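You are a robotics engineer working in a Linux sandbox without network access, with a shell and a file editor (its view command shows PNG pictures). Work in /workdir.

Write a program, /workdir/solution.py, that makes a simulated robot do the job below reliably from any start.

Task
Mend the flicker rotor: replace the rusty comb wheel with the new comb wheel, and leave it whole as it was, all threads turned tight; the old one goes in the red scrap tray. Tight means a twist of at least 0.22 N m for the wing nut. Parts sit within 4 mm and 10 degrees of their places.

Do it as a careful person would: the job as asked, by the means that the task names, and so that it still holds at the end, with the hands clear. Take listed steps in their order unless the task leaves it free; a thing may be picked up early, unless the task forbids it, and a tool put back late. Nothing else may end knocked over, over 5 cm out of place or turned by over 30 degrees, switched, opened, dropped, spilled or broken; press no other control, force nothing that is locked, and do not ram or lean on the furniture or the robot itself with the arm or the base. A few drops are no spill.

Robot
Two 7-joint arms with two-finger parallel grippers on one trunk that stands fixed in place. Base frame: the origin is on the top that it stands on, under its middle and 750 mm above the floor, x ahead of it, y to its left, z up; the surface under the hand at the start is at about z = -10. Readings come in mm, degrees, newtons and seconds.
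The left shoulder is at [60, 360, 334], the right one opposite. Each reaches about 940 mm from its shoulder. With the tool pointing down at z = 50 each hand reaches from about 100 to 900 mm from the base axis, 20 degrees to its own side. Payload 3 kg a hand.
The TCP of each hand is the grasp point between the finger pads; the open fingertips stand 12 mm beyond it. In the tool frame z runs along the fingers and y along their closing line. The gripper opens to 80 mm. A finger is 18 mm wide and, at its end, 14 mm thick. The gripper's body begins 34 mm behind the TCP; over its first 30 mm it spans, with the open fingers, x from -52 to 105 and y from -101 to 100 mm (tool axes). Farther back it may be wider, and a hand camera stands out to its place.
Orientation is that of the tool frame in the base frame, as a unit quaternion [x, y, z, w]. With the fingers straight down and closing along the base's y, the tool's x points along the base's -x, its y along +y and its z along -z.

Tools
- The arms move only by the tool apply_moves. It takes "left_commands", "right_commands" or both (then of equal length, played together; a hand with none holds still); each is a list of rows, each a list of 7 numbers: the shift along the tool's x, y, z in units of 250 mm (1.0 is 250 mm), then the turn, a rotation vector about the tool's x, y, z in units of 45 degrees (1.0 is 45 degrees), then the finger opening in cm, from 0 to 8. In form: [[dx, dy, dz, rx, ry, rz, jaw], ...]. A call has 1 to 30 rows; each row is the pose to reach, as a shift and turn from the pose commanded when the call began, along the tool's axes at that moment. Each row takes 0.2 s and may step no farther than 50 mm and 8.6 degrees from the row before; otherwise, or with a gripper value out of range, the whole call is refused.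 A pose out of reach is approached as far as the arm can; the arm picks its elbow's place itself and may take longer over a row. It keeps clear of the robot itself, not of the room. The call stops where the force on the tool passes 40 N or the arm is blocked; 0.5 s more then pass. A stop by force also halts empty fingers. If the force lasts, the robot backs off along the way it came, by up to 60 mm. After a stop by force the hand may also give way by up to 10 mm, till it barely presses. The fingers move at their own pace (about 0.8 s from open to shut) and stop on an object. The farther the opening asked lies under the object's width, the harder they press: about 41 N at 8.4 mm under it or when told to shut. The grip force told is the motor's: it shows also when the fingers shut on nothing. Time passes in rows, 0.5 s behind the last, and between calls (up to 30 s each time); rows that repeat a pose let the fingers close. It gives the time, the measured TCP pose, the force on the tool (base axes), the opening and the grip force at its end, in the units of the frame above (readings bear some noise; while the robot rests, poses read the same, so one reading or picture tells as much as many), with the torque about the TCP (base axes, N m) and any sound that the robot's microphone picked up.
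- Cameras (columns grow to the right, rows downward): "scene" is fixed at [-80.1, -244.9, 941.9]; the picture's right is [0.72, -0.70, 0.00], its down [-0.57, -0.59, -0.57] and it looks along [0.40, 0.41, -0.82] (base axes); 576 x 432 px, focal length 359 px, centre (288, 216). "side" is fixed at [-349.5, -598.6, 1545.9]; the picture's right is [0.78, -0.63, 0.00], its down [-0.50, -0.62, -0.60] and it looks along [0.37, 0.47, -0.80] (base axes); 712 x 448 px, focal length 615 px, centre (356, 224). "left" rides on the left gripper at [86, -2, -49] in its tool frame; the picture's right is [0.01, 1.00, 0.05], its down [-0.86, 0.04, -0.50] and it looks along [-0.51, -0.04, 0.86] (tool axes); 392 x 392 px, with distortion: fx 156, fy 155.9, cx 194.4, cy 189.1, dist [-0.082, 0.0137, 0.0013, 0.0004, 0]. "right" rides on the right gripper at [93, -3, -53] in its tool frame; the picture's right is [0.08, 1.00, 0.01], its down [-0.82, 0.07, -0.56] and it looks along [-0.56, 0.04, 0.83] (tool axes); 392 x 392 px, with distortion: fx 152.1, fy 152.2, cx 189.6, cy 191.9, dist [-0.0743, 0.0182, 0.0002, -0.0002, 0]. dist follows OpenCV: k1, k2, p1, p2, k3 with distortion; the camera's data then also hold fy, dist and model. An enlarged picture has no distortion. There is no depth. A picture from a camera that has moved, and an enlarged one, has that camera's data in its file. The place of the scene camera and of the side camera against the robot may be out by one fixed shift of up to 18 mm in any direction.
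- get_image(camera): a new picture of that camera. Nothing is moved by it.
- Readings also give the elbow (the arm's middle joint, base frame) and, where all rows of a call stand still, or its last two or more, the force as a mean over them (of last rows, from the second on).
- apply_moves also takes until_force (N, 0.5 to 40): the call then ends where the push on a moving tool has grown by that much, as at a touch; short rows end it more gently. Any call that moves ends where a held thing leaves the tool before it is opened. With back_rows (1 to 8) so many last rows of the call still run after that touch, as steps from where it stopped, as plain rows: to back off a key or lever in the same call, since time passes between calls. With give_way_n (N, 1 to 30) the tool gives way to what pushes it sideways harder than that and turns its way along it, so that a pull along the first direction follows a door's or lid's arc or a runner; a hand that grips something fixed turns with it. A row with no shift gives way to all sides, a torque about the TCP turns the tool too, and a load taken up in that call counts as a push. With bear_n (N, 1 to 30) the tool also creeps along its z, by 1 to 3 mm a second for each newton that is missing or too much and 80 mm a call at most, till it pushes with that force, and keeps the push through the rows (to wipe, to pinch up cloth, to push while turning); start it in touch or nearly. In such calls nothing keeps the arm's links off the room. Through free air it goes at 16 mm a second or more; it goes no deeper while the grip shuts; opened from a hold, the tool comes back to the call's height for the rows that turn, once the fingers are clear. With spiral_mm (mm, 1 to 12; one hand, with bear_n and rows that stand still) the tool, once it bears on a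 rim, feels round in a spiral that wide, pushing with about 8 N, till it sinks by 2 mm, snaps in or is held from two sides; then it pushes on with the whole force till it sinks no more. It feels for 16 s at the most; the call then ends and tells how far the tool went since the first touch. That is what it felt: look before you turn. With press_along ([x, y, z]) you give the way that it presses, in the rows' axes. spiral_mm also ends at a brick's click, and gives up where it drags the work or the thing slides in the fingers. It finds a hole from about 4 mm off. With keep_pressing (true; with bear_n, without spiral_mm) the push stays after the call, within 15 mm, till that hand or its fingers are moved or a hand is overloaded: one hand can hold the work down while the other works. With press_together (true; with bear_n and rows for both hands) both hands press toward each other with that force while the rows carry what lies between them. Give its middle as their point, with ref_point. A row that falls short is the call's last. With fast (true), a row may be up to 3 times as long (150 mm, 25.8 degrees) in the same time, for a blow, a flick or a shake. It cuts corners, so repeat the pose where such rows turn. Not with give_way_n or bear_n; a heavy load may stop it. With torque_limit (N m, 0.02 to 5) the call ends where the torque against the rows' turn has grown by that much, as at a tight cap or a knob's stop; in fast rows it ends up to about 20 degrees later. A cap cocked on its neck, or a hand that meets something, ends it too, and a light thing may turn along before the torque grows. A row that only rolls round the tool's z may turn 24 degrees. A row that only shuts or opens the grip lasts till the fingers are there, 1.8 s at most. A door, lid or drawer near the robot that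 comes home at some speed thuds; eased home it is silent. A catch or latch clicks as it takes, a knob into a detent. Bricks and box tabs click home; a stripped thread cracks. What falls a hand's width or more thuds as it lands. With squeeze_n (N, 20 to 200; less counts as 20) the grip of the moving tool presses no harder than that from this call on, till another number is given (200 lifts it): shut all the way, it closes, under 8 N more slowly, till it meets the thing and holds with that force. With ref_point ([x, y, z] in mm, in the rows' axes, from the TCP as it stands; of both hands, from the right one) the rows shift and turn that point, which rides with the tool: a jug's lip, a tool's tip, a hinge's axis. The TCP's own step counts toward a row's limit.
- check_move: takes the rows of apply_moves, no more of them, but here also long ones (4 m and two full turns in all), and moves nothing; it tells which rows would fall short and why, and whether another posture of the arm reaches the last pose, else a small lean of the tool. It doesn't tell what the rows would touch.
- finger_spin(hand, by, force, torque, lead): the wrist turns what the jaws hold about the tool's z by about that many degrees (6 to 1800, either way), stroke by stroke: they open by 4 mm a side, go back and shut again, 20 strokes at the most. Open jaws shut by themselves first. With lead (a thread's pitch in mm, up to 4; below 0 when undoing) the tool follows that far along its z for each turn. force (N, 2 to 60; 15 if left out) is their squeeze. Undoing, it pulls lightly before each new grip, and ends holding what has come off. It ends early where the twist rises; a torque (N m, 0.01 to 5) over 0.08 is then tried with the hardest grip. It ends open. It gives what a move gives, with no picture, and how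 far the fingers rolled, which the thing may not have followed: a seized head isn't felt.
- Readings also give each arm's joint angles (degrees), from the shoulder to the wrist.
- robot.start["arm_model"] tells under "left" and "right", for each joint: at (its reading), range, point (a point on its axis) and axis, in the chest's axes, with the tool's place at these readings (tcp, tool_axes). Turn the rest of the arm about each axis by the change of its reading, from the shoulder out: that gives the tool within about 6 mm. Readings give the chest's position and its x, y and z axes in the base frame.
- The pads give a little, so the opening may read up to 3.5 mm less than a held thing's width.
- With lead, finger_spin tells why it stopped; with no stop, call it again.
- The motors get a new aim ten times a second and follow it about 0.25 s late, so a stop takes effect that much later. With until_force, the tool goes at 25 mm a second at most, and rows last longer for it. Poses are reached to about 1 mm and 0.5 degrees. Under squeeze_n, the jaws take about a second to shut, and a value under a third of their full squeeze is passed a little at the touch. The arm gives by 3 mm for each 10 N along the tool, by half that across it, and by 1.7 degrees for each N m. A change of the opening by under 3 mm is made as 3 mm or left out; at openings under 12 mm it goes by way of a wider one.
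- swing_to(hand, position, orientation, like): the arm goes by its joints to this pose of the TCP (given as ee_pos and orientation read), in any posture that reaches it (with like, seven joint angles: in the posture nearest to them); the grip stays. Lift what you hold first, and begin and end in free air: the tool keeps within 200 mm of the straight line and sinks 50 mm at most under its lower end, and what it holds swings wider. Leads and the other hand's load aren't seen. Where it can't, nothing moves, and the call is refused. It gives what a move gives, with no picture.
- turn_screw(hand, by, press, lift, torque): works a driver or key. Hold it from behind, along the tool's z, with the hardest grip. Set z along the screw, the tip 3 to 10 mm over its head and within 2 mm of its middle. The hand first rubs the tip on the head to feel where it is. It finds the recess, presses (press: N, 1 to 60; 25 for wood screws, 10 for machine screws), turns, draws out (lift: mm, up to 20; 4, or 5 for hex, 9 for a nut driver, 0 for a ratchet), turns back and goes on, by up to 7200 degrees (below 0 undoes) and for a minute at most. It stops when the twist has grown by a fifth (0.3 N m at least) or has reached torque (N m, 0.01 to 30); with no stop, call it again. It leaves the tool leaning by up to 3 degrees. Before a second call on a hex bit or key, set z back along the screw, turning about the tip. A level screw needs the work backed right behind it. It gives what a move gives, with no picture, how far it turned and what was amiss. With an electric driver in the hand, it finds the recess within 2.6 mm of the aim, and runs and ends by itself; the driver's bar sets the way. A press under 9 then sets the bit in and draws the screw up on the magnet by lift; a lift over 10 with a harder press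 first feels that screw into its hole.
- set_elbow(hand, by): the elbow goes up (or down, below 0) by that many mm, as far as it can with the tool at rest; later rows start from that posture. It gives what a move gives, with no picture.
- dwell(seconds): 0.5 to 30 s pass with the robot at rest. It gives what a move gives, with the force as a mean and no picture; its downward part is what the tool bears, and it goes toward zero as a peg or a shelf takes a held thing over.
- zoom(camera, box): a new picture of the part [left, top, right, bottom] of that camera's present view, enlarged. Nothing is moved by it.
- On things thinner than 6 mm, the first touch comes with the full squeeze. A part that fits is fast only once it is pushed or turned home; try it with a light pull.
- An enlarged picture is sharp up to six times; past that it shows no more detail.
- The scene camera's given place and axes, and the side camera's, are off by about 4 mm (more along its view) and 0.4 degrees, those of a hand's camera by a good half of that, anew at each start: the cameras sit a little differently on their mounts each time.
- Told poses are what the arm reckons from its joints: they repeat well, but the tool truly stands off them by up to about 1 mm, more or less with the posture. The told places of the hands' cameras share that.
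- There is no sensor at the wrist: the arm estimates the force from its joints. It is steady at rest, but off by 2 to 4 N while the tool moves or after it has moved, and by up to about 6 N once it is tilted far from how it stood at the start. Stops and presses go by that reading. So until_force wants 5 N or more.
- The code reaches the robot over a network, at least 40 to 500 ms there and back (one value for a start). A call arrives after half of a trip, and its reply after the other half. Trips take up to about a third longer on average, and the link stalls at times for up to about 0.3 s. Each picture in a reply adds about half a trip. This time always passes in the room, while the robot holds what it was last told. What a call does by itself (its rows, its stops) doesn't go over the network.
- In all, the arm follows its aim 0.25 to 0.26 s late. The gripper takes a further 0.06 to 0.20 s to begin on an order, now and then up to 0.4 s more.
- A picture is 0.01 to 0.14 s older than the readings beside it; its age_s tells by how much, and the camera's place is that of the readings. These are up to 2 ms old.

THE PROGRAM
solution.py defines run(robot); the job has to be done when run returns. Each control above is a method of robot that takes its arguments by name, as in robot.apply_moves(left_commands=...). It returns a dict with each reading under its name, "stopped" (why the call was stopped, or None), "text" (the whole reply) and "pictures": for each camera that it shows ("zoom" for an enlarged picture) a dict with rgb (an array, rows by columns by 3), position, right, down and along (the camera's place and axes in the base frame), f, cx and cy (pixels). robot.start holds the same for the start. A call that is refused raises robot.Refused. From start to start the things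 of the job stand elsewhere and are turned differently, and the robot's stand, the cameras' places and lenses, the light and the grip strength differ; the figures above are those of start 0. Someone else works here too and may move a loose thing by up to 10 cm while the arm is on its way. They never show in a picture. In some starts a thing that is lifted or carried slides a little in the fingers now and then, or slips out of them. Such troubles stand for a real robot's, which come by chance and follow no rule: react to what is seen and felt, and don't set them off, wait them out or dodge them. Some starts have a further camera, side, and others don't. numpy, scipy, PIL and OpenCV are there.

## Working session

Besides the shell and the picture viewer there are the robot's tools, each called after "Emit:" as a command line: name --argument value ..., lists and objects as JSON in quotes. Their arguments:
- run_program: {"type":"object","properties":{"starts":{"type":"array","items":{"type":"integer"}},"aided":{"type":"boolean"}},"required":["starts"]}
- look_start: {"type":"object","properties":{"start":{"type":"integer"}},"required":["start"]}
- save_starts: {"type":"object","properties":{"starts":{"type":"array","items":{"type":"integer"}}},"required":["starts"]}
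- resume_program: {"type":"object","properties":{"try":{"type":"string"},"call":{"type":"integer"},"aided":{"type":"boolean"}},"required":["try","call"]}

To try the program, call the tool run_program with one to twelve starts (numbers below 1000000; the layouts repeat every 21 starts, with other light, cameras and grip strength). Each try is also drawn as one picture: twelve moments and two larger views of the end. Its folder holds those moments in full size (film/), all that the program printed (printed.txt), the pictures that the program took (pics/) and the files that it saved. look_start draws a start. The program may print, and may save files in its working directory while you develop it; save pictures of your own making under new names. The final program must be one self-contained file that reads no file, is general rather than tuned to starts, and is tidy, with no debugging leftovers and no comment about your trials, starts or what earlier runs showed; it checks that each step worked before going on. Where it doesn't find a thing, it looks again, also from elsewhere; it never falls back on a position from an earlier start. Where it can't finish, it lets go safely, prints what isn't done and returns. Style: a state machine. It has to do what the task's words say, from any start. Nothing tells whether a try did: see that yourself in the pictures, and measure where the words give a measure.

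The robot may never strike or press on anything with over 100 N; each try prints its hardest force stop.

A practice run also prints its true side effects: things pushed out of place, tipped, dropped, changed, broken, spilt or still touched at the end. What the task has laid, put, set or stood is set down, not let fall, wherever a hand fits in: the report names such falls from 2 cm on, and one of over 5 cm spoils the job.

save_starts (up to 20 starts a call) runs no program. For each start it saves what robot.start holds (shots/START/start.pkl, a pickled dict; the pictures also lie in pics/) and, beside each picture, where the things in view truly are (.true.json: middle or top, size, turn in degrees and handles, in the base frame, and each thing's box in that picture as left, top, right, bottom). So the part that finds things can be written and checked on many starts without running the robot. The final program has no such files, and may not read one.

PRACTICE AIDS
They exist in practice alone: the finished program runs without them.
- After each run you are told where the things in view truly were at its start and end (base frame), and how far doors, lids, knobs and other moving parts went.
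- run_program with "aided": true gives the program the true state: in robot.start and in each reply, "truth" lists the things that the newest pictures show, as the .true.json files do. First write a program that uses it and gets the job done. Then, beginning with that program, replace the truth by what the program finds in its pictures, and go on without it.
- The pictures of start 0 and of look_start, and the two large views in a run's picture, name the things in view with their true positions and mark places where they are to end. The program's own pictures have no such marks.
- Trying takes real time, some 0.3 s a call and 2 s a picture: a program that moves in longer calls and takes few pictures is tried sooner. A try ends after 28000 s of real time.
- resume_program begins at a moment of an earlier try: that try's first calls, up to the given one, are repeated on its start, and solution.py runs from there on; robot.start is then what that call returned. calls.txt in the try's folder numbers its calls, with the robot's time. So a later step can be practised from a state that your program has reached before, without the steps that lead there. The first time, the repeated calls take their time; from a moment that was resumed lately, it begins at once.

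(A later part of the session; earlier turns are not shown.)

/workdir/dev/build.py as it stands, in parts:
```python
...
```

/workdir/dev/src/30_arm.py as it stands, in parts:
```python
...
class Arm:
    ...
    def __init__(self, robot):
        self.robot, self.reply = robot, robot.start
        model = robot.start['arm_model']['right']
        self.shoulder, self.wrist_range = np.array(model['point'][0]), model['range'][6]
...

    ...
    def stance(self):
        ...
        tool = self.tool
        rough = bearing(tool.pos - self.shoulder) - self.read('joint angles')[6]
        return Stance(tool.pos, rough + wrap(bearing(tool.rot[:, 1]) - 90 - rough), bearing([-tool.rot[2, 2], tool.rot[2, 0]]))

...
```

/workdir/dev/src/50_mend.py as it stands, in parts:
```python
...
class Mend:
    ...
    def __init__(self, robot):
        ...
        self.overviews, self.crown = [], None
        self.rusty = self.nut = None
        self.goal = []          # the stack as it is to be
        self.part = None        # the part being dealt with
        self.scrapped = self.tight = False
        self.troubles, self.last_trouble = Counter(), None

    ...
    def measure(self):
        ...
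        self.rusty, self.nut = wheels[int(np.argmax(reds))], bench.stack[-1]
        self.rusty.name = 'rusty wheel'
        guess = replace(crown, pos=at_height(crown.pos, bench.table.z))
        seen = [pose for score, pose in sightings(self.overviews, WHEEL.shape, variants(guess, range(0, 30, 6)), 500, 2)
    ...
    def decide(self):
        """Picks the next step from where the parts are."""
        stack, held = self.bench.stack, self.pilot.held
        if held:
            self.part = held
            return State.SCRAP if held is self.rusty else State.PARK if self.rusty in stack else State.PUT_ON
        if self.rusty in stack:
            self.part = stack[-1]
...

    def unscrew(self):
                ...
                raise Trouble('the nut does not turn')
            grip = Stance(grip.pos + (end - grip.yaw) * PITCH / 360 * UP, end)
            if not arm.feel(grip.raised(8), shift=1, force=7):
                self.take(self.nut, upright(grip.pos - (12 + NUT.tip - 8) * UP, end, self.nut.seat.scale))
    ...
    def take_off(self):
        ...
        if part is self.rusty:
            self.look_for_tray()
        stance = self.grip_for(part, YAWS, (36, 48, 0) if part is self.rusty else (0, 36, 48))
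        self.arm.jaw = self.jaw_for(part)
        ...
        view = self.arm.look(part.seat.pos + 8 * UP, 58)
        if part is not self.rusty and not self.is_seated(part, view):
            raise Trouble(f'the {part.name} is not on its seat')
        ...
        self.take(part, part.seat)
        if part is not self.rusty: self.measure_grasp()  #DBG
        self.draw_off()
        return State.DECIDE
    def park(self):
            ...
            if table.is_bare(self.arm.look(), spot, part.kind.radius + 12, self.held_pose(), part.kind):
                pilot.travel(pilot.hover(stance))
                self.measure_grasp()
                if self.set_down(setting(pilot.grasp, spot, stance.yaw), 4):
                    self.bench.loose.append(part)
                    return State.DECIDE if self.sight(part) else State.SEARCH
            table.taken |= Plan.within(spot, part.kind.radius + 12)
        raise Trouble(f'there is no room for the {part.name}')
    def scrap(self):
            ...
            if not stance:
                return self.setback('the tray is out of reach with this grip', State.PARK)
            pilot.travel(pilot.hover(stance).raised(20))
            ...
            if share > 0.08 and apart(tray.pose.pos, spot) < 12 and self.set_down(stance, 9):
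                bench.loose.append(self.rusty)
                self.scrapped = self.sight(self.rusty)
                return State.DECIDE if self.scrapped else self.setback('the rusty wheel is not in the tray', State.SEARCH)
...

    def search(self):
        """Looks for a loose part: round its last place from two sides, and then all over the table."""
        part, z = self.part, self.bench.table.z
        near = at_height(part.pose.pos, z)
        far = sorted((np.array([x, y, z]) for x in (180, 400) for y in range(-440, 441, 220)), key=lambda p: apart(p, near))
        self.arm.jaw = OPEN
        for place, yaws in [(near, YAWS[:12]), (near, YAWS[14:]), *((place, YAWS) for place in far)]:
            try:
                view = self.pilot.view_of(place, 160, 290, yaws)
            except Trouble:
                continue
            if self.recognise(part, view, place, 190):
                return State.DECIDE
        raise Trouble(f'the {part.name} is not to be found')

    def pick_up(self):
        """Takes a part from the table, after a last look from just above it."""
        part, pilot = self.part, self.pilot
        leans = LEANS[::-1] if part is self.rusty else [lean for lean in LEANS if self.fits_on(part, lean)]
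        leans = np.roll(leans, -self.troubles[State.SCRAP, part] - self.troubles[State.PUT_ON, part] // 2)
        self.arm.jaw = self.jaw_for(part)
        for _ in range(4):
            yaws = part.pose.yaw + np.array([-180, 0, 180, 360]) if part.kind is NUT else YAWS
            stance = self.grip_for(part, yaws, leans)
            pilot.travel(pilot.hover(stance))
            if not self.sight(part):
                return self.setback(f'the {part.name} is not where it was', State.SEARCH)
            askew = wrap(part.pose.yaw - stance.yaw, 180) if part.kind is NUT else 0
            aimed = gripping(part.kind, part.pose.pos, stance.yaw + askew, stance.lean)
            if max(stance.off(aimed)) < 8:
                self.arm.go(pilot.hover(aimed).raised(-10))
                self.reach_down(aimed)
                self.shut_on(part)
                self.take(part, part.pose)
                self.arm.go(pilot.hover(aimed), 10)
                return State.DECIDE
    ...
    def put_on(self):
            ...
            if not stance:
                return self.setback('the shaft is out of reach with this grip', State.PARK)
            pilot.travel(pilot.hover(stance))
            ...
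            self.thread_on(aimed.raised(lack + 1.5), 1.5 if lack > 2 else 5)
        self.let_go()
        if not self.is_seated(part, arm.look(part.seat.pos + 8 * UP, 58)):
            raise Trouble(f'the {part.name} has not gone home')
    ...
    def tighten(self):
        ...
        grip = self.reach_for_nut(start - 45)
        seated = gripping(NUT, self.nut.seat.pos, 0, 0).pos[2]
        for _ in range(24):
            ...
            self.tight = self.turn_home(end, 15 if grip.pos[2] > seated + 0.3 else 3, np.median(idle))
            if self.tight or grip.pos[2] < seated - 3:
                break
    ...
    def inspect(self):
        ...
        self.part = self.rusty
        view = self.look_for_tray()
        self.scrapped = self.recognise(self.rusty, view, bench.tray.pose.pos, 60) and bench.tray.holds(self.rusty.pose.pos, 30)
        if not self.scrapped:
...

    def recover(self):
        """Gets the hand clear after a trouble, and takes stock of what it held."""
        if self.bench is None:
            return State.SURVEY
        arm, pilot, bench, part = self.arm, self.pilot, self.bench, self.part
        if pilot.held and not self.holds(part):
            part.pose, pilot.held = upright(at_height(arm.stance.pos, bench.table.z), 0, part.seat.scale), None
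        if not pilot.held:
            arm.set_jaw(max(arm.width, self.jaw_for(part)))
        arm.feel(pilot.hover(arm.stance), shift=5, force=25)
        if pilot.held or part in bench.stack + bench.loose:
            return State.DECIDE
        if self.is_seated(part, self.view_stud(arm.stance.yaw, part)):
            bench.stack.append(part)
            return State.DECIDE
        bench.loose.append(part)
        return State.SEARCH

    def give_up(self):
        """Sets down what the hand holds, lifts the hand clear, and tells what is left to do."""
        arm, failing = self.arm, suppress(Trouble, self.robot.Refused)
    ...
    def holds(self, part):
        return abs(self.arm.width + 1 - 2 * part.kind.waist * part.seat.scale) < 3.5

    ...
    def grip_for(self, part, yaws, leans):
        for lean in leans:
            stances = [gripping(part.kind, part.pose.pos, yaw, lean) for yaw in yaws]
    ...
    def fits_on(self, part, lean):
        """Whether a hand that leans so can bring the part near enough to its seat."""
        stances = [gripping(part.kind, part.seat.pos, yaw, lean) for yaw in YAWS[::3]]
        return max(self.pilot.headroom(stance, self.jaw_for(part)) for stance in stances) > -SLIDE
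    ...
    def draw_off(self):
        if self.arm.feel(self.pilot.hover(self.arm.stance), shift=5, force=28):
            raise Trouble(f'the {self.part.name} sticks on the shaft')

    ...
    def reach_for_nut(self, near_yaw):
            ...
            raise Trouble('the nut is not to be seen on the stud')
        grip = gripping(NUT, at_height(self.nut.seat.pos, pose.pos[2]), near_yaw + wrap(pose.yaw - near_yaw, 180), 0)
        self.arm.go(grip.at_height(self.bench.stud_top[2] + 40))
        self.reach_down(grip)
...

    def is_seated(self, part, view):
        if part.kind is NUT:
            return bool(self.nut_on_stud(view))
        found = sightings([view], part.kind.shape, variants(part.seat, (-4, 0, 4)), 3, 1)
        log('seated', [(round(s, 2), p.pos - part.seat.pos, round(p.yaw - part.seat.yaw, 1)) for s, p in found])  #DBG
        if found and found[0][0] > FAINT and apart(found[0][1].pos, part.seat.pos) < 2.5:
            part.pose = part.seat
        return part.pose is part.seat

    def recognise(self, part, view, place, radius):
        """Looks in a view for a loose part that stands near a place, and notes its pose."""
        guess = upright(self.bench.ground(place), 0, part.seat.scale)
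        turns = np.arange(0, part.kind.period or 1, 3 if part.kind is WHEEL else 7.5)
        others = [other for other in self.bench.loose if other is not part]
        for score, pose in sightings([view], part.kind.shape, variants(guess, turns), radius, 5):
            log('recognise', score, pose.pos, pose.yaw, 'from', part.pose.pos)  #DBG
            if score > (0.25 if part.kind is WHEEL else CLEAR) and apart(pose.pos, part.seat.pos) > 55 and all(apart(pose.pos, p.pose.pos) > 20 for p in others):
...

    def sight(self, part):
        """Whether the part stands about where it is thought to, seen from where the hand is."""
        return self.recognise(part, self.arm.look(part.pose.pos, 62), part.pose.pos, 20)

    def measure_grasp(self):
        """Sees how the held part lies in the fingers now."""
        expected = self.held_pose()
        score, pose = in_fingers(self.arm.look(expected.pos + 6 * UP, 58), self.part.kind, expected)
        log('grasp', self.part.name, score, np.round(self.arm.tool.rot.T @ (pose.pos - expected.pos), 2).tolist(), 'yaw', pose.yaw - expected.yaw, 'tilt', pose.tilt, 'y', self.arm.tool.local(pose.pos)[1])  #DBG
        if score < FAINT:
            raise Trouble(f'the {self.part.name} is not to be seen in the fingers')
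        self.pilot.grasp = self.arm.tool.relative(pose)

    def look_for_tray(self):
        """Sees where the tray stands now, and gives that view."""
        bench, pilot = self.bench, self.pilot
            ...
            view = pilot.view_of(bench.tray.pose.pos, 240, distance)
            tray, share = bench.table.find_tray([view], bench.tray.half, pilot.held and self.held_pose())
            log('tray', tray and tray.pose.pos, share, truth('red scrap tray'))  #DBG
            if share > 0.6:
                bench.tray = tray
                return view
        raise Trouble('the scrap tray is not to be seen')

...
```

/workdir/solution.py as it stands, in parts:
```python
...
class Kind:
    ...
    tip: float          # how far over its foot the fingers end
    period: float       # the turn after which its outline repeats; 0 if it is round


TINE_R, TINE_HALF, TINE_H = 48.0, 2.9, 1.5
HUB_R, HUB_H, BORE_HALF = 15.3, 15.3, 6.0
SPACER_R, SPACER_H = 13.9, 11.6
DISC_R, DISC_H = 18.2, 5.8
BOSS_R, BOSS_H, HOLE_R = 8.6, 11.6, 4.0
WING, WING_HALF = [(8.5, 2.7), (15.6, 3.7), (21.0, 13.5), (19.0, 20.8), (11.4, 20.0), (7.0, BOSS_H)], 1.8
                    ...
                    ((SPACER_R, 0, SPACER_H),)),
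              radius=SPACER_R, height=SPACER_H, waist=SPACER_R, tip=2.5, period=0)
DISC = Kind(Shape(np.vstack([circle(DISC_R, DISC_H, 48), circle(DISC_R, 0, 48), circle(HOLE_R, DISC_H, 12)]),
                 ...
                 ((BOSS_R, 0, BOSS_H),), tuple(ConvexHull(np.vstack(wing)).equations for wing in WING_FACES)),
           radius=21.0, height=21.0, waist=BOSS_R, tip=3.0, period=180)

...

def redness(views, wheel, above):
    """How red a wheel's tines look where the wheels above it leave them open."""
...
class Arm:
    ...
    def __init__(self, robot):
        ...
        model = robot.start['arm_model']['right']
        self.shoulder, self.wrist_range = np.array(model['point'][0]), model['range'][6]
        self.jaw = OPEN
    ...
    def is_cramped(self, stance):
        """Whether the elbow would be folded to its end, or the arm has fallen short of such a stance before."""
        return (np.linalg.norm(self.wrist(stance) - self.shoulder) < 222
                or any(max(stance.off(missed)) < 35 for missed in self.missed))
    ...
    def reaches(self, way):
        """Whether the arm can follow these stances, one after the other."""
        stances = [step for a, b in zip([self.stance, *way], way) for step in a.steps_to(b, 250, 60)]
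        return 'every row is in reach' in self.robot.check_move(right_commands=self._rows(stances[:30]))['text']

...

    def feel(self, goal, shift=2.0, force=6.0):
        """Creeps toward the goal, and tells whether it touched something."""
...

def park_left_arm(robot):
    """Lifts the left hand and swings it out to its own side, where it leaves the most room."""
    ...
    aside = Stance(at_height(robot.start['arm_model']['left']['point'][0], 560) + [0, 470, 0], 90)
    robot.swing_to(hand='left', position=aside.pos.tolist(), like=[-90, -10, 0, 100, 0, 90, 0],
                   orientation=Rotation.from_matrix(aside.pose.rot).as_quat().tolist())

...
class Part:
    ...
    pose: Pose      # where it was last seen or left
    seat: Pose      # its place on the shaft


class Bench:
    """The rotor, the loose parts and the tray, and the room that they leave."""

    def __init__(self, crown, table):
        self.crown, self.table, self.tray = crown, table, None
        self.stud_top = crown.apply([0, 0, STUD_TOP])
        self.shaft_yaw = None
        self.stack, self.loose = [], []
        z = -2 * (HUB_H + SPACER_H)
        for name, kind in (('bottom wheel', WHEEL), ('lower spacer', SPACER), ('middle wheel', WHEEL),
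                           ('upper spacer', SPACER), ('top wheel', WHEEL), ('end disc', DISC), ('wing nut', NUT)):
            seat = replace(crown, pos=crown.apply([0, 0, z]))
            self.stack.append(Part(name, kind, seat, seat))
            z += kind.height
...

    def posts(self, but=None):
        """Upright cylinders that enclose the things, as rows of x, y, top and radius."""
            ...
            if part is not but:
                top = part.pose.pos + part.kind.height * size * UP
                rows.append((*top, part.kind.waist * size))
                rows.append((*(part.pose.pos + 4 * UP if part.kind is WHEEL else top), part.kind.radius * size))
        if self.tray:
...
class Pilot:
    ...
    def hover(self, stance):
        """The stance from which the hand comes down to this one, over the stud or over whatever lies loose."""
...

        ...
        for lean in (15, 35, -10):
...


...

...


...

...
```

```bash
cd /workdir; for s in 0 3 4 8; do grep "^twist" -B4 runs/021_start$s/log.txt | cut -c1-170 | sed 's/lean [^T]*//; s/apply//; s/\[[23][^]]* \(1[0-9.]*\) *\]/\1/'; done; grep -h "crack" runs/021*/log.txt; L=runs/021_start4/log.txt; grep -A400 -m1 "STATE PICK_UP new" $L | grep -v " check " | head -42 | cut -c1-260; grep " check " $L | sed 's/.*(row [0-9]*: //; s/;.*//' | sort | uniq -c
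```

```text
    397  1  t 654.1 135.2 yaw 55.9 Tz 0.02 w 16.2
    398  1  t 655.0 135.2 yaw 54.7 Tz 0.24 w 16.2
    399  1  t 656.0 135.2 yaw 54.3 Tz 0.49 w 16.2
    400  1  t 657.0 135.2 yaw 53.5 Tz 0.63 w 16.4
twist 0.63 -0.13 -1.81
    397  1  t 672.1 134.2 yaw 203.5 Tz 0.28 w 16.3
    398  30 {'torque_limit': 0.45} t 674.5 134.2 yaw 194.4 Tz 0.21 w 16.5 stopped in row 5 (right hand): the torque grew b
    399  1  t 675.5 134.2 yaw 194.1 Tz 0.44 w 16.5
    400  1  t 676.5 134.2 yaw 193.8 Tz 0.71 w 16.5
twist 0.71 -0.11 -1.89
    798  1  t 812.3 150.2 yaw 188.7 Tz 0.19 w 16.5
    799  30 {'torque_limit': 0.45} t 818.3 150. yaw 137.2 Tz 0.4 w 17.1 stopped in row 19 (right hand): the torque grew b
    800  1  t 819.2 150. yaw 137.1 Tz 0.67 w 17.1
    801  1  t 820.1 150. yaw 136.4 Tz 0.87 w 17.1
twist 0.87 0.1 -2.01
    468  1  t 678.6 132.1 yaw 153.4 Tz 0.53 w 15.9
    469  30 {'torque_limit': 0.45} t 682.1 132.1 yaw 133.0 Tz 0.36 w 15.9 stopped in row 9 (right hand): the torque grew by
    470  1  t 683.0 132.1 yaw 132.7 Tz 0.65 w 15.9
    471  1  t 683.9 132.1 yaw 132.0 Tz 1.02 w 16.2
twist 1.02 0.05 -1.84
STATE PICK_UP new wheel
    554 apply 19  t 422.0 [206.3 -49.4  74.7] yaw 179.8 lean 36.4 F [-1.1 -1.1 -0.6] Tz 0.15 w 49.6
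TROUBLE PICK_UP the arm fell short
STATE RECOVER new wheel
    555 apply 1  t 422.9 [206.5 -49.1  74.8] yaw 179.7 lean 36.4 F [-1.  -1.  -0.6] Tz 0.18 w 49.6
    556 apply 3 {'until_force': 25} t 424.2 [206.9 -49.6  89.4] yaw 179.7 lean 36.3 F [-1.7 -0.6 -2.7] Tz 0.02 w 49.6
STATE DECIDE new wheel
STATE PICK_UP new wheel
    559 apply 9  t 429.5 [188.8 219.4  90.4] yaw 120.3 lean -0.1 F [-1.  -0.9  0.2] Tz 0.09 w 49.6
    560 apply 1  t 430.4 [188.2 219.1  65.6] yaw 119.7 lean -0.3 F [-0.5 -1.3  0.7] Tz 0.11 w 49.6
    561 zoom v037 {'box': [114, 151, 249, 287]}
recognise 0.77 [189.1 219.1  -0.6] 1.75 from [189.  219.7  -0.9]
    562 apply 1  t 431.8 [189.  218.2  55.3] yaw 120.1 lean -0.0 F [-0.6 -0.2  1.5] Tz 0.16 w 49.6
    563 apply 14 {'until_force': 6.0} t 435.3 [188.4 218.3  15.6] yaw 120.1 lean -0.0 F [1.  0.1 0.8] Tz 0.24 w 49.6
    564 apply 1  t 436.9 [188.2 218.3  15.7] yaw 120.1 lean -0.1 F [0.7 0.1 0.9] Tz 0.26 w 30.5
    565 apply 5  t 438.5 [190.5 220.   64.8] yaw 120.1 lean 0.1 F [-1.7  0.4 -2.2] Tz -0.19 w 18.5 stopped in row 5 (right hand): the held thing left the tool
TROUBLE PICK_UP the arm was stopped on its way
STATE RECOVER new wheel
    566 apply 1  t 439.8 [190.5 219.9  64.7] yaw 120.1 lean 0.1 F [-2.   0.6 -2. ] Tz -0.03 w 49.8
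    567 apply 3 {'until_force': 25} t 441.1 [190.5 220.2  80. ] yaw 120.1 lean 0.1 F [-1.8  0.1 -2.8] Tz 0.0 w 49.8
    569 apply 4  t 443.1 [189.9 219.7 202.8] yaw 120.1 lean -0.2 F [-0.3 -0.4 -0.6] Tz 0.12 w 56.0
    570 apply 7  t 445.9 [353.4  39.2 203.1] yaw 120.1 lean 0.2 F [-2.1 -0.7 -0.8] Tz 0.06 w 56.0
    571 zoom v038 {'box': [131, 146, 231, 245]}
seated [(0.15, array([ 1.6, -0.2, -0. ]), 0.0)]
STATE SEARCH new wheel
    590 apply 1  t 452.2 [353.1  40.2 215.3] yaw 120.1 lean 0.2 F [-1.5 -0.4 -1.1] Tz -0.11 w 79.8
    591 apply 14  t 455.7 [227.2 229.9 214.6] yaw 14.8 lean 14.8 F [-0.9 -0.5 -0.5] Tz -0.02 w 79.8
    592 zoom v039 {'box': [92, 84, 270, 262]}
recognise 0.86 [189.3 218.9  -0.9] 4.48 from [190.5 220.   -1. ]
STATE DECIDE new wheel
STATE PICK_UP new wheel
    597 apply 6  t 460.2 [210.5   9.9 214.9] yaw 14.8 lean 14.7 F [-0.5  1.5 -0.2] Tz 0.03 w 49.8
    598 apply 14  t 463.7 [210.3  10.6 215.2] yaw 120.3 lean 0.2 F [-0.8 -0.8 -1.5] Tz 0.01 w 49.8
    599 apply 4  t 465.4 [210.4  10.2  65.5] yaw 120.0 lean 0.1 F [-0.3 -0.6  0.7] Tz 0.13 w 49.8
    600 apply 6  t 467.3 [189.2 218.6  65.3] yaw 120.0 lean 0.1 F [-0.4 -1.5 -0.3] Tz 0.05 w 49.8
    601 zoom v040 {'box': [114, 152, 250, 287]}
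recognise 0.76 [189.5 218.7  -0.7] 4.84 from [189.3 218.9  -0.9]
    602 apply 1  t 468.7 [190.1 218.4  55.4] yaw 119.9 lean -0.4 F [-1.1 -0.5  1.3] Tz 0.21 w 49.8
    603 apply 14 {'until_force': 6.0} t 472.4 [190.  218.9  15.2] yaw 119.9 lean 0.4 F [-0.7 -2.   2.7] Tz 0.1 w 49.8
    604 apply 1  t 474.2 [190.  218.9  15.3] yaw 119.9 lean 0.3 F [-0.6 -1.9  2.7] Tz 0.09 w 30.8
    605 apply 5  t 475.9 [189.7 218.   65.3] yaw 120.0 lean -0.2 F [-1.4 -1.3 -1.9] Tz -0.02 w 30.8
STATE DECIDE new wheel
     18 the arm would meet the other arm
    316 the arm would meet the robot's body
```

```bash
cd /workdir; L=runs/021_start4/log.txt; awk '/^STATE/{s=$0} / check /{c[s]++} END{for(k in c)print c[k],k}' $L; grep -A500 -m1 "STATE SCRAP" $L | grep -m1 -B14 -A5 "STATE PICK_UP new" | cut -c1-200; grep -m1 "left the tool" -B2 -A18 runs/021_start8/log.txt | grep "left the\|recognise" | cut -c1-200
```

```text
16 STATE SEARCH new wheel
318 STATE PICK_UP new wheel
STATE SCRAP rusty wheel
    228 apply 8  t 330.7 [ 220.3 -226.4  183.7] yaw 120.2 lean 36.5 F [ 0.9  1.9 -0.7] Tz -0.1 w 30.5
    229 apply 3  t 332.8 [ 219.6 -225.1   85.3] yaw 119.9 lean 36.2 F [-1.   0.5 -0.7] Tz 0.08 w 30.5
    230 get_image v035 {}
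tray [ 0.  0. -4.] 0.13 [([218.0, -228.0, 13.0], -105.0, 0, -1.0)]
    231 apply 1  t 334.1 [ 219.5 -225.9   56.7] yaw 120.0 lean 36.2 F [-0.2  0.   1. ] Tz 0.05 w 30.5
    232 apply 15 {'until_force': 6.0} t 337.5 [ 220.1 -225.5   21.7] yaw 119.9 lean 36.3 F [-0.5  0.8  2.8] Tz 0.19 w 30.5 stopped in row 14 TOUCH
set down [ 1.1  0.5 -0.1] 0.0
    233 apply 1  t 338.8 [ 219.3 -225.    21.7] yaw 119.9 lean 36.5 F [0.2 0.5 1.8] Tz 0.06 w 49.6
    234 apply 4  t 340.4 [ 219.1 -224.8   75.3] yaw 119.9 lean 36.2 F [-1.1  0.6 -1.3] Tz -0.08 w 49.6
    235 zoom v036 {'box': [125, 192, 247, 314]}
recognise 0.59 [ 220.2 -226.9    3.2] 21.86 from [ 221.1 -227.5    3. ]
STATE DECIDE rusty wheel
STATE PICK_UP new wheel
    236 check right hand would fall short: row 2 (row 2: the arm would meet the robot's body; short by 123.0 mm and 10.0 degrees; another posture of the arm reaches the last pose)
    237 check right hand would fall short: row 2 (row 2: the arm would meet the robot's body; short by 176.0 mm and 0.0 degrees; another posture of the arm reaches the last pose)
    238 check right hand would fall short: row 2 (row 2: the arm would meet the robot's body; short by 156.0 mm and 0.0 degrees; another posture of the arm reaches the last pose)
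    239 check right hand would fall short: row 2 (row 2: the arm would meet the robot's body; short by 86.0 mm and 9.0 degrees; another posture of the arm reaches the last pose)
    240 check right hand would fall short: row 2 (row 2: the arm would meet the robot's body; short by 121.0 mm and 11.0 degrees; another posture of the arm reaches the last pose)
    207 apply 17 {'until_force': 6.0} t 289.4 [382.9 300.5  36.5] yaw 14.7 lean 0.1 F [-0.1  0.   1.4] Tz 0.15 w 0.0 stopped in row 4 (right hand): the held thing left the tool
```

```bash
cd /workdir/dev; cat > x3.py <<'E'

def run(robot):
    r = robot.dwell(seconds=0.5)
    import pickle
    robot.start = dict(robot.start); robot.start.update(r)
    if 'arm_model' not in robot.start: robot.start['arm_model'] = {'right': {'point': [[60, -360, 0]], 'range': [0]*6+[[-209, 119]]}}
    arm = Arm(robot); arm.jaw = 50
    print(arm.shoulder, arm.read('joint angles'), arm.read('elbow'), arm.stance)
    h = arm.stance
    def chk(name, way, sh=250):
        st = [s for a, b in zip([h, *way], way) for s in a.steps_to(b, sh, sh/4)]
        print(name, len(st), robot.check_move(right_commands=arm._rows(st[:30]))['text'][:150].replace('right hand would fall short', ''))
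    c = np.array([340, -30, 75.])
    chk('cross', [replace(h, pos=c)]); chk('cross fine', [replace(h, pos=c)], 20)
    chk('up', [h.at_height(350)])
    chk('up,cross', [h.at_height(250), replace(h, pos=at_height(c, 250))])
    chk('unlean', [h.at_height(120), replace(h.at_height(120), lean=0)])
    chk('out', [replace(h, pos=h.pos+[120, 0, 0])])
    chk('cross unlean', [Stance(c, 120, 0)])
    chk('cross home', [Stance(c, 95, 0)])
E
python3 build.py dev x3.py
```

```text
1563 lines
```

Emit:
resume_program --try "021_start4" --call 234

```text
start 4: the program ran to its end; ended at 343 s after 9 calls; force stops 0; side effects: none; picture: runs/022_start4/film.png
truly, at the start (base frame, mm): comb wheel middle [354.0, 39.0, 67.0], turned -98.0 degrees; comb wheel middle [189.0, 219.0, 7.0], turned 62.0 degrees; brass spacer middle [354.0, 39.0, 109.0], turned -98.0 degrees; comb wheel middle [354.0, 39.0, 123.0], turned -98.0 degrees; end disc middle [354.0, 39.0, 134.0], turned -98.0 degrees; wing nut middle [354.0, 39.0, 148.0], turned 98.0 degrees; rusty comb wheel middle [354.0, 39.0, 95.0], turned -98.0 degrees; red scrap tray inside top [218.0, -228.0, 3.0], turned -105.0 degrees; flicker case middle [706.0, 492.0, 107.0], turned -41.0 degrees; leaflet middle [538.0, 45.0, 127.0], turned -92.0 degrees
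truly, at the end (base frame, mm): comb wheel middle [354.0, 39.0, 67.0], turned -98.0 degrees; brass spacer middle [354.0, 39.0, 81.0], turned -98.0 degrees; comb wheel middle [189.0, 219.0, 7.0], turned 62.0 degrees; brass spacer middle [351.0, -104.0, 5.0], turned -144.0 degrees; comb wheel middle [407.0, -304.0, 7.0], turned -128.0 degrees; end disc middle [240.0, -64.0, 2.0], turned -113.0 degrees; wing nut middle [347.0, 205.0, 10.0], turned -68.0 degrees; rusty comb wheel middle [220.0, -227.0, 11.0], turned -68.0 degrees; red scrap tray inside top [218.0, -228.0, 3.0], turned -105.0 degrees; red scrap tray middle [218.0, -228.0, 13.0], turned -105.0 degrees; leaflet middle [538.0, 45.0, 127.0], turned -92.0 degrees
[  60. -360.    0.] [  5.2 -80.9 114.3 171.5  75.7  69.9 -96. ] [-263.2 -313.9  350.9] Stance(pos=array([ 219.2, -224.7,   74.9]), yaw=np.float64(119.89356787950712), lean=36.2936515891708)
cross 1 : row 1 (row 1: the arm would meet the robot's body; short by 160.0 mm and 0.0 degrees; another posture of the arm reaches 
cross fine 12 : row 4 (row 4: the arm would meet the robot's body; short by 8.0 mm and 0.0 degrees; another posture of the arm reaches th
up 2 every row is in reach
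up,cross 2 : row 2 (row 2: the arm would meet the robot's body; short by 115.0 mm and 0.0 degrees; another posture of the arm reaches 
unlean 2 : row 2 (row 2: joint 2, 4 at its end (1 is at the shoulder); short by 2.0 mm and 33.0 degrees; another posture of the arm 
out 1 every row is in reach
cross unlean 1 every row is in reach
cross home 1 every row is in reach
```

```bash
cd /workdir/dev; python3 - <<'E'
import pickle
d=pickle.load(open('/workdir/shots/1/start.pkl','rb')); print(d['arm_model']['right']['point'][:2])
from ed import *
sub('30',("np.array(model['point'][0]), model","np.array(model['point'][1]), model"),
("np.linalg.norm(self.wrist(stance) - self.shoulder) < 222","apart(self.wrist(stance), self.shoulder) < 215"),
("""        return (apart(self.wrist(stance), self.shoulder) < 215
                or any(max(stance.off(missed)) < 35 for missed in self.missed))""","""        return apart(self.wrist(stance), self.shoulder) < 215 or any(max(stance.off(other)) < 35 for other in self.missed)"""),
("""        stances = [step for a, b in zip([self.stance, *way], way) for step in a.steps_to(b, 250, 60)]
""","""        for shift in 50, 80, 130, 250:
            stances = [step for a, b in zip([self.stance, *way], way) for step in a.steps_to(b, shift, shift / 3)]
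            if len(stances) <= 30:
                break
"""),
("""    def feel(self""","""    def unwind(self):
        \"\"\"Lifts an arm whose elbow has swung far aside, and takes it back to its usual posture.\"\"\"
        if abs(self.read('joint angles')[2]) > 70:
            self.go(self.stance.at_height(400))
            self.reply = swing(self.robot, 'right', Stance(self.shoulder + [400, 0, 70], 0), [0, -10, 0, 110, 0, 80, 0])

    def feel(self"""),
("""    robot.swing_to(hand='left', position=aside.pos.tolist(), like=[-90, -10, 0, 100, 0, 90, 0],
                   orientation=Rotation.from_matrix(aside.pose.rot).as_quat().tolist())""","""    swing(robot, 'left', aside, [-90, -10, 0, 100, 0, 90, 0])"""),
("""def park_left_arm(""","""def swing(robot, hand, stance, posture):
    return robot.swing_to(hand=hand, position=stance.pos.tolist(), like=posture,
                          orientation=Rotation.from_matrix(stance.pose.rot).as_quat().tolist())


def park_left_arm("""))
sub('10',("""0 if it is round
""","""0 if it is round
    belly: float = 0.0  # the height at which it is widest
    rests: tuple = ((0, 0),)    # how it can lie on a table, as tilt and roll

    def depth(self, pose):
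        \"\"\"How far the part reaches below the middle of its foot.\"\"\"
        return max(0.0, pose.pos[2] - pose.apply(self.shape.edges[:, :3])[:, 2].min())
"""),("tip=2.5, period=0)","tip=2.5, period=0,\n              belly=SPACER_H / 2, rests=((0, 0), (90, 0)))"),
("tip=3.0, period=180)","tip=3.0, period=180,\n           belly=13.5, rests=((0, 0), (90, -15), (90, 15), (126, 0)))"))
sub('25',("""def redness(""","""def resting(view, kind, spot, scale, radius, count):
    \"\"\"Where a part may rest on the level of a spot, on any of its faces; as (score, pose), the best first.\"\"\"
    found = []
    for tilt, roll in kind.rests:
        pose = Pose(spot, turn('x', tilt) @ turn('z', roll), scale)
        yaws = np.arange(0, 360 if tilt else kind.period or 1, 3 if kind is WHEEL else 12)
        guesses = [Pose(spot + kind.depth(pose) * UP, turn('z', yaw) @ pose.rot, scale) for yaw in yaws]
        found += sightings([view], kind.shape, guesses, radius, count, (9, 9, 0.3, 3, 3, 9, 0))
    return sorted(found, key=lambda item: -item[0])


def triangulate(views, shape, pose):
    \"\"\"The pose that suits all views, for a part that may lie higher or more tilted than the first view suggests.\"\"\"
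    ray = views[0].eye - pose.pos
    tilts = [np.zeros(3), *circle(14, 0, 6)[:, :3], *circle(28, 0, 12)[:, :3]]
    starts = [Pose(pose.pos + ray * rise / ray[2], twist(tilt) @ pose.rot, pose.scale)
              for rise in range(0, 40, 3) for tilt in tilts]

    def nearness(start):
        return sum(view.match(shape, start, 6)[3].sum() for view in views)

    starts = [pose, *sorted(starts, key=nearness)[-14:]]
    return best_of(views, shape, [fit(views, shape, start, (9, 9, 9, 9, 9, 9, 0), reaches=(12, 9, 7, 5, 4, 3, 2, 2))
                                  for start in starts])


def redness("""))
sub('40',("""    seat: Pose      # its place on the shaft
""","""    seat: Pose      # its place on the shaft

    @property
    def toppled(self):
        return self.pose.tilt > 55

    @property
    def width(self):
        \"\"\"Its width between the fingers.\"\"\"
        return 2 * self.seat.scale * (self.kind.radius if self.toppled else self.kind.waist)

    @property
    def jaw(self):
        \"\"\"The opening at which the fingers pass it.\"\"\"
        return self.width + 18
"""),
("""                top = part.pose.pos + part.kind.height * size * UP
""","""                top = part.pose.pos + (part.kind.radius if part.toppled else part.kind.height) * size * UP
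"""),("part.pose.pos + 4 * UP if","part.pose.pos + 2 * UP if"),
("""    def posts(self""","""    def ledges(self):
        \"\"\"Where things may come to rest on the rotor, as spot and radius: its top tines and its shoulder.\"\"\"
        tines = [(part.seat.apply([0, 0, TINE_H]), TINE_R) for part in self.stack if part.kind is WHEEL]
        return [*tines[-1:], (self.crown.apply([0, 0, SHOULDER]), 10)]

    def posts(self"""),
("self.bench.stud_top) < 30","self.bench.stud_top) < 55"))
fn('40','gripping','''
def gripping(kind, pose, yaw, lean):
    """The stance that grips a part by its waist, leaning so against its axis. A leaning hand stays back off the shaft."""
    cos, sin = np.cos(np.radians(lean)), np.sin(np.radians(lean))
    slant = bearing((turn('z', -yaw) @ pose.rot[:, 2])[::-2])
    offset = turn('z', yaw) @ turn('y', slant) @ [5 * sin, 0, kind.tip + 12 * cos + 9 * abs(sin)]
    return Stance(pose.pos + offset, yaw, lean + slant)


def grips(part, lean):
    """The stances that grip a part as it lies. A toppled one is taken so that leaning the other way rights it."""
    kind, pose = part.kind, part.pose
    heading = pose.yaw if kind is NUT and not part.toppled else bearing(pose.rot[:, 2])
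    if not part.toppled:
        yaws = heading + np.arange(-180, 361, 180) if kind is NUT or pose.tilt > 8 else YAWS
        return [gripping(kind, pose, yaw, lean) for yaw in yaws]
    cos, sin = np.cos(np.radians(lean)), np.sin(np.radians(lean))
    belly = pose.apply([0, 0, kind.belly])
    rise = pose.pos[2] - kind.depth(pose) + 0.5 + 12 * cos + 9 * abs(sin) - belly[2]
    return [Stance(belly + turn('z', yaw) @ [rise * sin / cos, 0, rise], yaw, lean)
            for yaw in heading + np.array([0, 360] if lean > 0 else [-180, 180])]
''')
fn('40','setting','''
def setting(grasp, place, yaw):
    """The stance at this yaw in which a part with this grasp stands at the place, as upright as the hand can hold it."""
    lean = bearing([-grasp.rot[2, 2], grasp.rot[0, 2]])
    stance = Stance(place, yaw, np.clip(lean, -30, 52))
    return replace(stance, pos=place - stance.pose.rot @ grasp.pos).raised(abs(lean - stance.lean) / 6)
''')
s=open('src/50_mend.py').read()
import re
s=re.sub(r'self\.jaw_for\(([\w.]+)\)',r'\1.jaw',s); open('src/50_mend.py','w').write(s)
fn('50','jaw_for','')
fn('50','grip_for','''
    def grip_for(self, part, leans):
        for lean in leans:
            stance = self.pilot.choose(grips(part, lean), part.jaw, but=part, drop=2)
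            if stance:
                return stance, lean
        raise Trouble(f'the {part.name} is out of reach')

    def leans_for(self, part):
        """The leans with which a loose part may be picked up; after a trouble with one, the next comes first."""
        if part.toppled:
            leans = (-10, 0, 30)
        else:
            leans = (36, 48, 20, 0, -15) if part is self.rusty else [lean for lean in LEANS if self.fits_on(part, lean)]
        return np.roll(leans, -(self.troubles[State.SCRAP, part] + self.troubles[State.PUT_ON, part]) // 2 + 1)
'''.replace("-(self.troubles[State.SCRAP, part] + self.troubles[State.PUT_ON, part]) // 2 + 1","-self.regrips[part]").replace("after a trouble with one","where one was of no use"))
fn('50','search','''
    def search(self):
        """Looks for a loose part: round its last place from two sides, and then all over the table."""
        part, z = self.part, self.bench.table.z
        near = at_height(part.pose.pos, z)
        far = sorted((np.array([x, y, z]) for x in (180, 400) for y in range(-440, 441, 220)), key=lambda p: apart(p, near))
        self.arm.jaw = OPEN
        for place, yaws in [(near, YAWS[:12]), (near, YAWS[14:]), *((place, YAWS) for place in far)]:
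            view = self.pilot.view_of(place, 160, 290, yaws)
            for pose, close in self.suspects(part, view, place) if view else []:
                if self.examine(part, pose, close):
                    return State.DECIDE
        raise Trouble(f'the {part.name} is not to be found')
''')
fn('50','pick_up','''
    def pick_up(self):
        """Takes up a loose part, after a last look from just above it."""
        part, pilot = self.part, self.pilot
        self.arm.jaw = part.jaw
        for _ in range(4):
            stance, lean = self.grip_for(part, self.leans_for(part))
            pilot.travel(pilot.hover(stance))
            if not self.sight(part):
                return self.setback(f'the {part.name} is not where it was', State.SEARCH)
            aimed = min(grips(part, lean), key=lambda other: abs(other.yaw - stance.yaw))
            if max(stance.off(aimed)) < 8:
                self.arm.go(pilot.hover(aimed).raised(-10))
                self.reach_down(aimed)
                self.shut_on(part)
                self.take(part, part.pose)
                self.draw_off()
                return State.DECIDE
        raise Trouble(f'the {part.name} does not stay in its place')
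''')
fn('50','recover','''
    def recover(self):
        """Gets the hand clear after a trouble, and takes stock of the part that it was dealing with."""
        if self.bench is None:
            return State.SURVEY
        arm, pilot, bench, part = self.arm, self.pilot, self.bench, self.part
        if pilot.held and self.holds(part) and not arm.feel(pilot.hover(arm.stance), shift=5, force=25):
            return State.DECIDE
        arm.set_jaw(max(arm.width, part.jaw))
        if pilot.held:
            part.pose, pilot.held = upright(bench.ground(arm.stance.pos), 0, part.seat.scale), None
        arm.feel(pilot.hover(arm.stance), shift=5, force=25)
        if part in bench.stack[:-1] + bench.loose:
            return State.DECIDE
        seated = any(self.is_seated(part, self.view_stud(yaw, part)) for yaw in (arm.stance.yaw, np.mean(self.stroke_ends())))
        if part in bench.stack:
            bench.stack.remove(part)
        (bench.stack if seated else bench.loose).append(part)
        return State.DECIDE if seated else State.SEARCH
''')
fn('50','is_seated','''
    def is_seated(self, part, view):
        if part.kind is NUT:
            seated = bool(self.nut_on_stud(view))
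        else:
            found = sightings([view], part.kind.shape, variants(part.seat, (-4, 0, 4)), 3, 1)
            log('seated', [(round(s, 2), p.pos - part.seat.pos, round(p.yaw - part.seat.yaw, 1)) for s, p in found])  #DBG
            seated = any(score > self.least_score(part) and apart(pose.pos, part.seat.pos) < 2.5 for score, pose in found)
        if seated:
            part.pose = part.seat
        return seated

    def least_score(self, part):
        """The rusty wheel lacks half of its tines."""
        return 0.2 if part is self.rusty else FAINT
''')
fn('50','recognise','''
    def suspects(self, part, view, place):
        """What looks like the part in a wide view and in a closer one, as pairs of pose and close view."""
        kind, scale, found = part.kind, part.seat.scale, []
        rough = resting(view, kind, place, scale, 190, 4)
        if apart(place, part.seat.pos) < 150:
            rough += [item for spot, radius in self.bench.ledges() for item in resting(view, kind, spot, scale, radius, 2)]
        for score, pose in sorted(rough, key=lambda item: -item[0]):
            spot = pose.pos - kind.depth(pose) * UP
            if (score > 0.15 and len(found) < 4 and not self.is_another(part, pose)
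                    and all(np.linalg.norm(pose.pos - other.pos) > 20 for _, other, _ in found)):
                close = self.arm.look(pose.pos, kind.radius + 25)
                found += [(*item, close) for item in resting(close, kind, spot, scale, 15, 1)[:1]]
                log('suspect', score, pose.pos, pose.tilt, '->', found and (round(found[-1][0], 2), found[-1][1].pos, round(found[-1][1].tilt)))  #DBG
        return [item[1:] for item in sorted(found, key=lambda item: -item[0]) if item[0] > self.least_score(part)]

    def examine(self, part, pose, close):
        """Views a suspect from two more sides. If it is the part, notes how it lies."""
        kind = part.kind
        views = [close, *filter(None, (self.pilot.view_of(pose.pos, kind.radius + 30, 180, yaws, (-10, 50, 15))
                                       for yaws in (YAWS[:12], YAWS[15:])))]
        pose = triangulate(views, kind.shape, pose)
        scores = [view.score(kind.shape, pose) for view in views]
        log('examine', np.round(scores, 2).tolist(), pose.pos, 'tilt', pose.tilt, 'yaw', pose.yaw, 'low', pose.pos[2] - kind.depth(pose) - self.bench.table.z)  #DBG
        if np.mean(sorted(scores)[-2:]) < self.least_score(part) + 0.08 or self.is_another(part, pose):
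            return False
        if kind is WHEEL:
            pose = with_bore(close, pose)
            if (redness(views, pose, []) > self.rust) != (part is self.rusty):
                return False
        ground = self.bench.ground(pose.pos)
        part.pose = upright(ground, pose.yaw, pose.scale) if pose.tilt < 4 and pose.pos[2] < ground[2] + 2 else pose
        return True

    def is_another(self, part, pose):
        others = [other for other in self.bench.stack + self.bench.loose if other is not part]
        return any(np.linalg.norm(pose.pos - other.pose.pos) < 11 for other in others)
''')
fn('50','sight','''
    def sight(self, part):
        """Whether a loose part lies about where it is thought to, seen from where the hand is. Notes its pose."""
        view = self.arm.look(part.pose.pos, 62)
        turns = (0,) if part.toppled else np.arange(0, part.kind.period or 1, 3 if part.kind is WHEEL else 7.5)
        for score, pose in sightings([view], part.kind.shape, variants(part.pose, turns), 20):
            log('sight', score, pose.pos, pose.yaw, 'from', part.pose.pos)  #DBG
            if score > self.least_score(part) + 0.08 and not self.is_another(part, pose):
                part.pose = with_bore(view, pose) if part.kind is WHEEL else pose
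                return True
        return False
''')
sub('40',("distance, yaws=YAWS):","distance, yaws=YAWS, leans=(15, 35, -10)):"),("for lean in (15, 35, -10):","for lean in leans:"),
("        raise Trouble('the camera cannot get there')\n",""),("gives an enlarged view of it.","gives an enlarged view of it; or None."))
sub('50',("2 * part.kind.waist * part.seat.scale) < 3.5","part.width) < 3.5"),
("stance = self.grip_for(part, YAWS, (36","stance, _ = self.grip_for(part, (36"),
("gripping(part.kind, part.seat.pos, yaw, lean)","gripping(part.kind, part.seat, yaw, lean)"),
("gripping(NUT, self.nut.seat.pos, 0, 0)","gripping(NUT, self.nut.seat, 0, 0)"),
("gripping(NUT, at_height(self.nut.seat.pos, pose.pos[2]), near_yaw + wrap(pose.yaw - near_yaw, 180), 0)\n","gripping(NUT, self.nut.seat, near_yaw + wrap(pose.yaw - near_yaw, 180), 0)\n        grip = grip.raised(pose.pos[2] - self.nut.seat.pos[2])\n"),
("""            grip = Stance(grip.pos + (end - grip.yaw) * PITCH / 360 * UP, end)
            self.tight""","""            grip = Stance(at_height(grip.pos, max(seated - 1.2, grip.pos[2] + (end - grip.yaw) * PITCH / 360)), end)
            self.tight"""),("if self.tight or grip.pos[2] < seated - 3:","if self.tight:"),
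("if part is not self.rusty and not self.is_seated(part, view):","if not self.is_seated(part, view):"),
("        if part is not self.rusty: self.measure_grasp()  #DBG\n",""),
("""                pilot.travel(pilot.hover(stance))
                self.measure_grasp()
                if self.set_down(setting(pilot.grasp, spot, stance.yaw), 4):
                    self.bench.loose.append(part)
                    return State.DECIDE if self.sight(part) else State.SEARCH
""","""                pilot.travel(pilot.hover(stance))
                if self.set_down(stance, 9):
                    return State.DECIDE if self.sight(part) else self.setback(f'the {part.name} does not stand', State.SEARCH)
"""),
("                bench.loose.append(self.rusty)\n",""),
("""        self.let_go()
        return True""","""        self.bench.loose.append(self.part)
        self.let_go(self.bench.ground(self.held_pose().pos))
        return True"""),
("        self.let_go()\n        if not self.is_seated","        self.let_go(part.seat.pos)\n        if not self.is_seated"),
("""        stack, held = self.bench.stack, self.pilot.held
""","""        stack, held = self.bench.stack, self.pilot.held
        self.arm.unwind()
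"""),
("""State.PARK if self.rusty in stack else State.PUT_ON
""","""State.PARK if self.rusty in stack or held.toppled else State.PUT_ON
        for self.part in self.bench.loose:
            if self.part is not self.rusty and self.part.pose.pos[2] > self.bench.table.z + 2:
                return State.PICK_UP
"""),
("""                return self.setback('the tray is out""","""                self.regrips[self.rusty] += 1
                return self.setback('the tray is out"""),
("""                return self.setback('the shaft is out""","""                self.regrips[part] += 1
                return self.setback('the shaft is out"""),
("self.troubles, self.last_trouble = Counter(), None","self.troubles, self.regrips, self.last_trouble = Counter(), Counter(), None"),
("        self.rusty.name = 'rusty wheel'\n","        self.rusty.name, self.rust = 'rusty wheel', (max(reds) + np.median(reds)) / 2\n"),
("        self.rusty = self.nut = None\n","        self.rusty = self.nut = None\n        self.rust = None        # the redness that parts the rusty wheel from the good ones\n"),
("""        view = self.look_for_tray()
        self.scrapped = self.recognise(self.rusty, view, bench.tray.pose.pos, 60) and""","""        self.look_for_tray()
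        self.scrapped = self.sight(self.rusty) and"""),
("""            tray, share = bench.table.find_tray([view], bench.tray.half, pilot.held and self.held_pose())
""","""            if not view:
                continue
            tray, share = bench.table.find_tray([view], bench.tray.half, pilot.held and self.held_pose())
"""),("                return view\n","                return\n"),("Sees where the tray stands now, and gives that view.","Sees where the tray stands now."),
("sticks on the shaft","sticks"),
)
fn('50','let_go','''
    def let_go(self, place):
        """Opens and lifts the hand off the held part, which is thought to settle upright at the place."""
        part, self.pilot.held = self.part, None
        jaw, part.pose = part.jaw, upright(place, self.held_pose().yaw, part.seat.scale)
        self.arm.set_jaw(jaw)
        self.arm.go(self.pilot.hover(self.arm.stance).raised(10), 15)
''')
E
cat > x4.py <<'E'

# dev harness: lets parts fall on purpose, to practise the recovery
import random
_rng = random.Random(SEED)
_put_on, _set = Mend.put_on, Mend.setback
_left = Counter(DROPS)
def _drop(self, orig):
    part, pilot, arm = self.part, self.pilot, self.arm
    if _left[part.name] <= 0 or part.toppled: 
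        if STOP and sum(_left.values()) <= 0 and not part.toppled: print('all drops recovered'); return State.GIVE_UP
        return orig(self)
    _left[part.name] -= 1
    self.troubles.clear()
    r = _rng.uniform(*RADII); a = _rng.uniform(-140, -40)
    place = self.bench.stud_top + turn('z', a) @ [r, 0, 36]
    here = arm.stance
    pilot.travel(pilot.choose([Stance(place, y, here.lean) for y in YAWS], 40, drop=30) or Stance(place, 90, here.lean))
    goal = replace(arm.stance, pos=arm.stance.pos + turn('z', a) @ [_rng.choice([-1, 1]) * 80, 0, 0])
    rows = arm._rows(arm.stance.steps_to(goal, 20, 8))
    for row in rows: row[6] = (part.width + 8) / 10
    arm.reply = arm.robot.apply_moves(right_commands=rows); arm.jaw = part.width + 8
    arm.reply = arm.robot.dwell(seconds=2)
    arm.look()
    name = {WHEEL: 'comb wheel', SPACER: 'brass spacer', DISC: 'end disc', NUT: 'wing nut'}[part.kind] if part is not self.rusty else 'rusty comb wheel'
    t = [x for x in truth(name) if all(np.linalg.norm(np.array(x[0]) - o.pose.pos - [0, 0, 7]) > 9 for o in self.bench.stack + self.bench.loose)]
    msg = ('DROP', part.name, round(r), [(x[0], 'tilt', x[2], 'r', round(apart(x[0], part.seat.pos)), 'h', round(x[3] - self.bench.table.z)) for x in t])
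    log(*msg); print(*msg)
    return State.RECOVER
for _n in ('put_on', 'park', 'scrap'):
    setattr(Mend, _n, (lambda o: lambda self: _drop(self, o) if self.state is not State.GIVE_UP else o(self))(getattr(Mend, _n)))
E
echo "SEED, DROPS, RADII, STOP = 1, {'wing nut': 6}, (110, 170), True" > cfg.py; python3 build.py dev cfg.py x4.py; python3 -m pyflakes ../solution.py 2>/dev/null | head
```

```text
[[60.0, -360.0, 0.0], [60.0, -360.0, 0.0]]
1700 lines
```

Emit:
run_program --starts '[2]' --aided true

```text
start 2: the program ran to its end; ended at 505 s after 341 calls; force stops 0; side effects: rotor nut was dropped, not set down; picture: runs/023_start2/film.png
truly, at the start (base frame, mm): comb wheel middle [315.0, 137.0, 61.0], turned -84.0 degrees; comb wheel middle [217.0, 222.0, 2.0], turned 147.0 degrees; brass spacer middle [315.0, 137.0, 102.0], turned -84.0 degrees; comb wheel middle [315.0, 137.0, 116.0], turned -84.0 degrees; end disc middle [315.0, 137.0, 126.0], turned -84.0 degrees; wing nut middle [315.0, 137.0, 140.0], turned -84.0 degrees; rusty comb wheel middle [315.0, 137.0, 88.0], turned -84.0 degrees; red scrap tray inside top [402.0, -202.0, -2.0], turned -118.0 degrees; leaflet middle [538.0, 188.0, 117.0], turned -87.0 degrees; red scrap tray middle [402.0, -202.0, 9.0], turned -118.0 degrees; flicker case middle [519.0, 658.0, 98.0], turned -28.0 degrees
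truly, at the end (base frame, mm): comb wheel middle [315.0, 137.0, 61.0], turned -83.0 degrees; brass spacer middle [315.0, 137.0, 75.0], turned -83.0 degrees; comb wheel middle [315.0, 137.0, 89.0], turned -173.0 degrees; brass spacer middle [316.0, 136.0, 102.0], turned -84.0 degrees; comb wheel middle [315.0, 137.0, 116.0], turned -84.0 degrees; end disc middle [315.0, 136.0, 127.0], turned -86.0 degrees; wing nut middle [379.0, 45.0, 5.0], turned -80.0 degrees; rusty comb wheel middle [400.0, -204.0, 6.0], turned -84.0 degrees; red scrap tray inside top [402.0, -202.0, -2.0], turned -118.0 degrees; leaflet middle [538.0, 188.0, 117.0], turned -87.0 degrees
DROP wing nut 118 [([379.0, 45.0, 5.0], 'tilt', 0, 'r', 112, 'h', 1)]
PICK_UP wing nut : the wing nut is out of reach
PICK_UP wing nut : the wing nut is out of reach
PICK_UP wing nut : the wing nut is out of reach
PICK_UP wing nut : the wing nut is out of reach
PICK_UP wing nut : the wing nut is out of reach
PICK_UP wing nut : the wing nut is out of reach
Giving up: the wing nut is out of reach. Not done: rebuilding the rotor with the new wheel, tightening the wing nut
```

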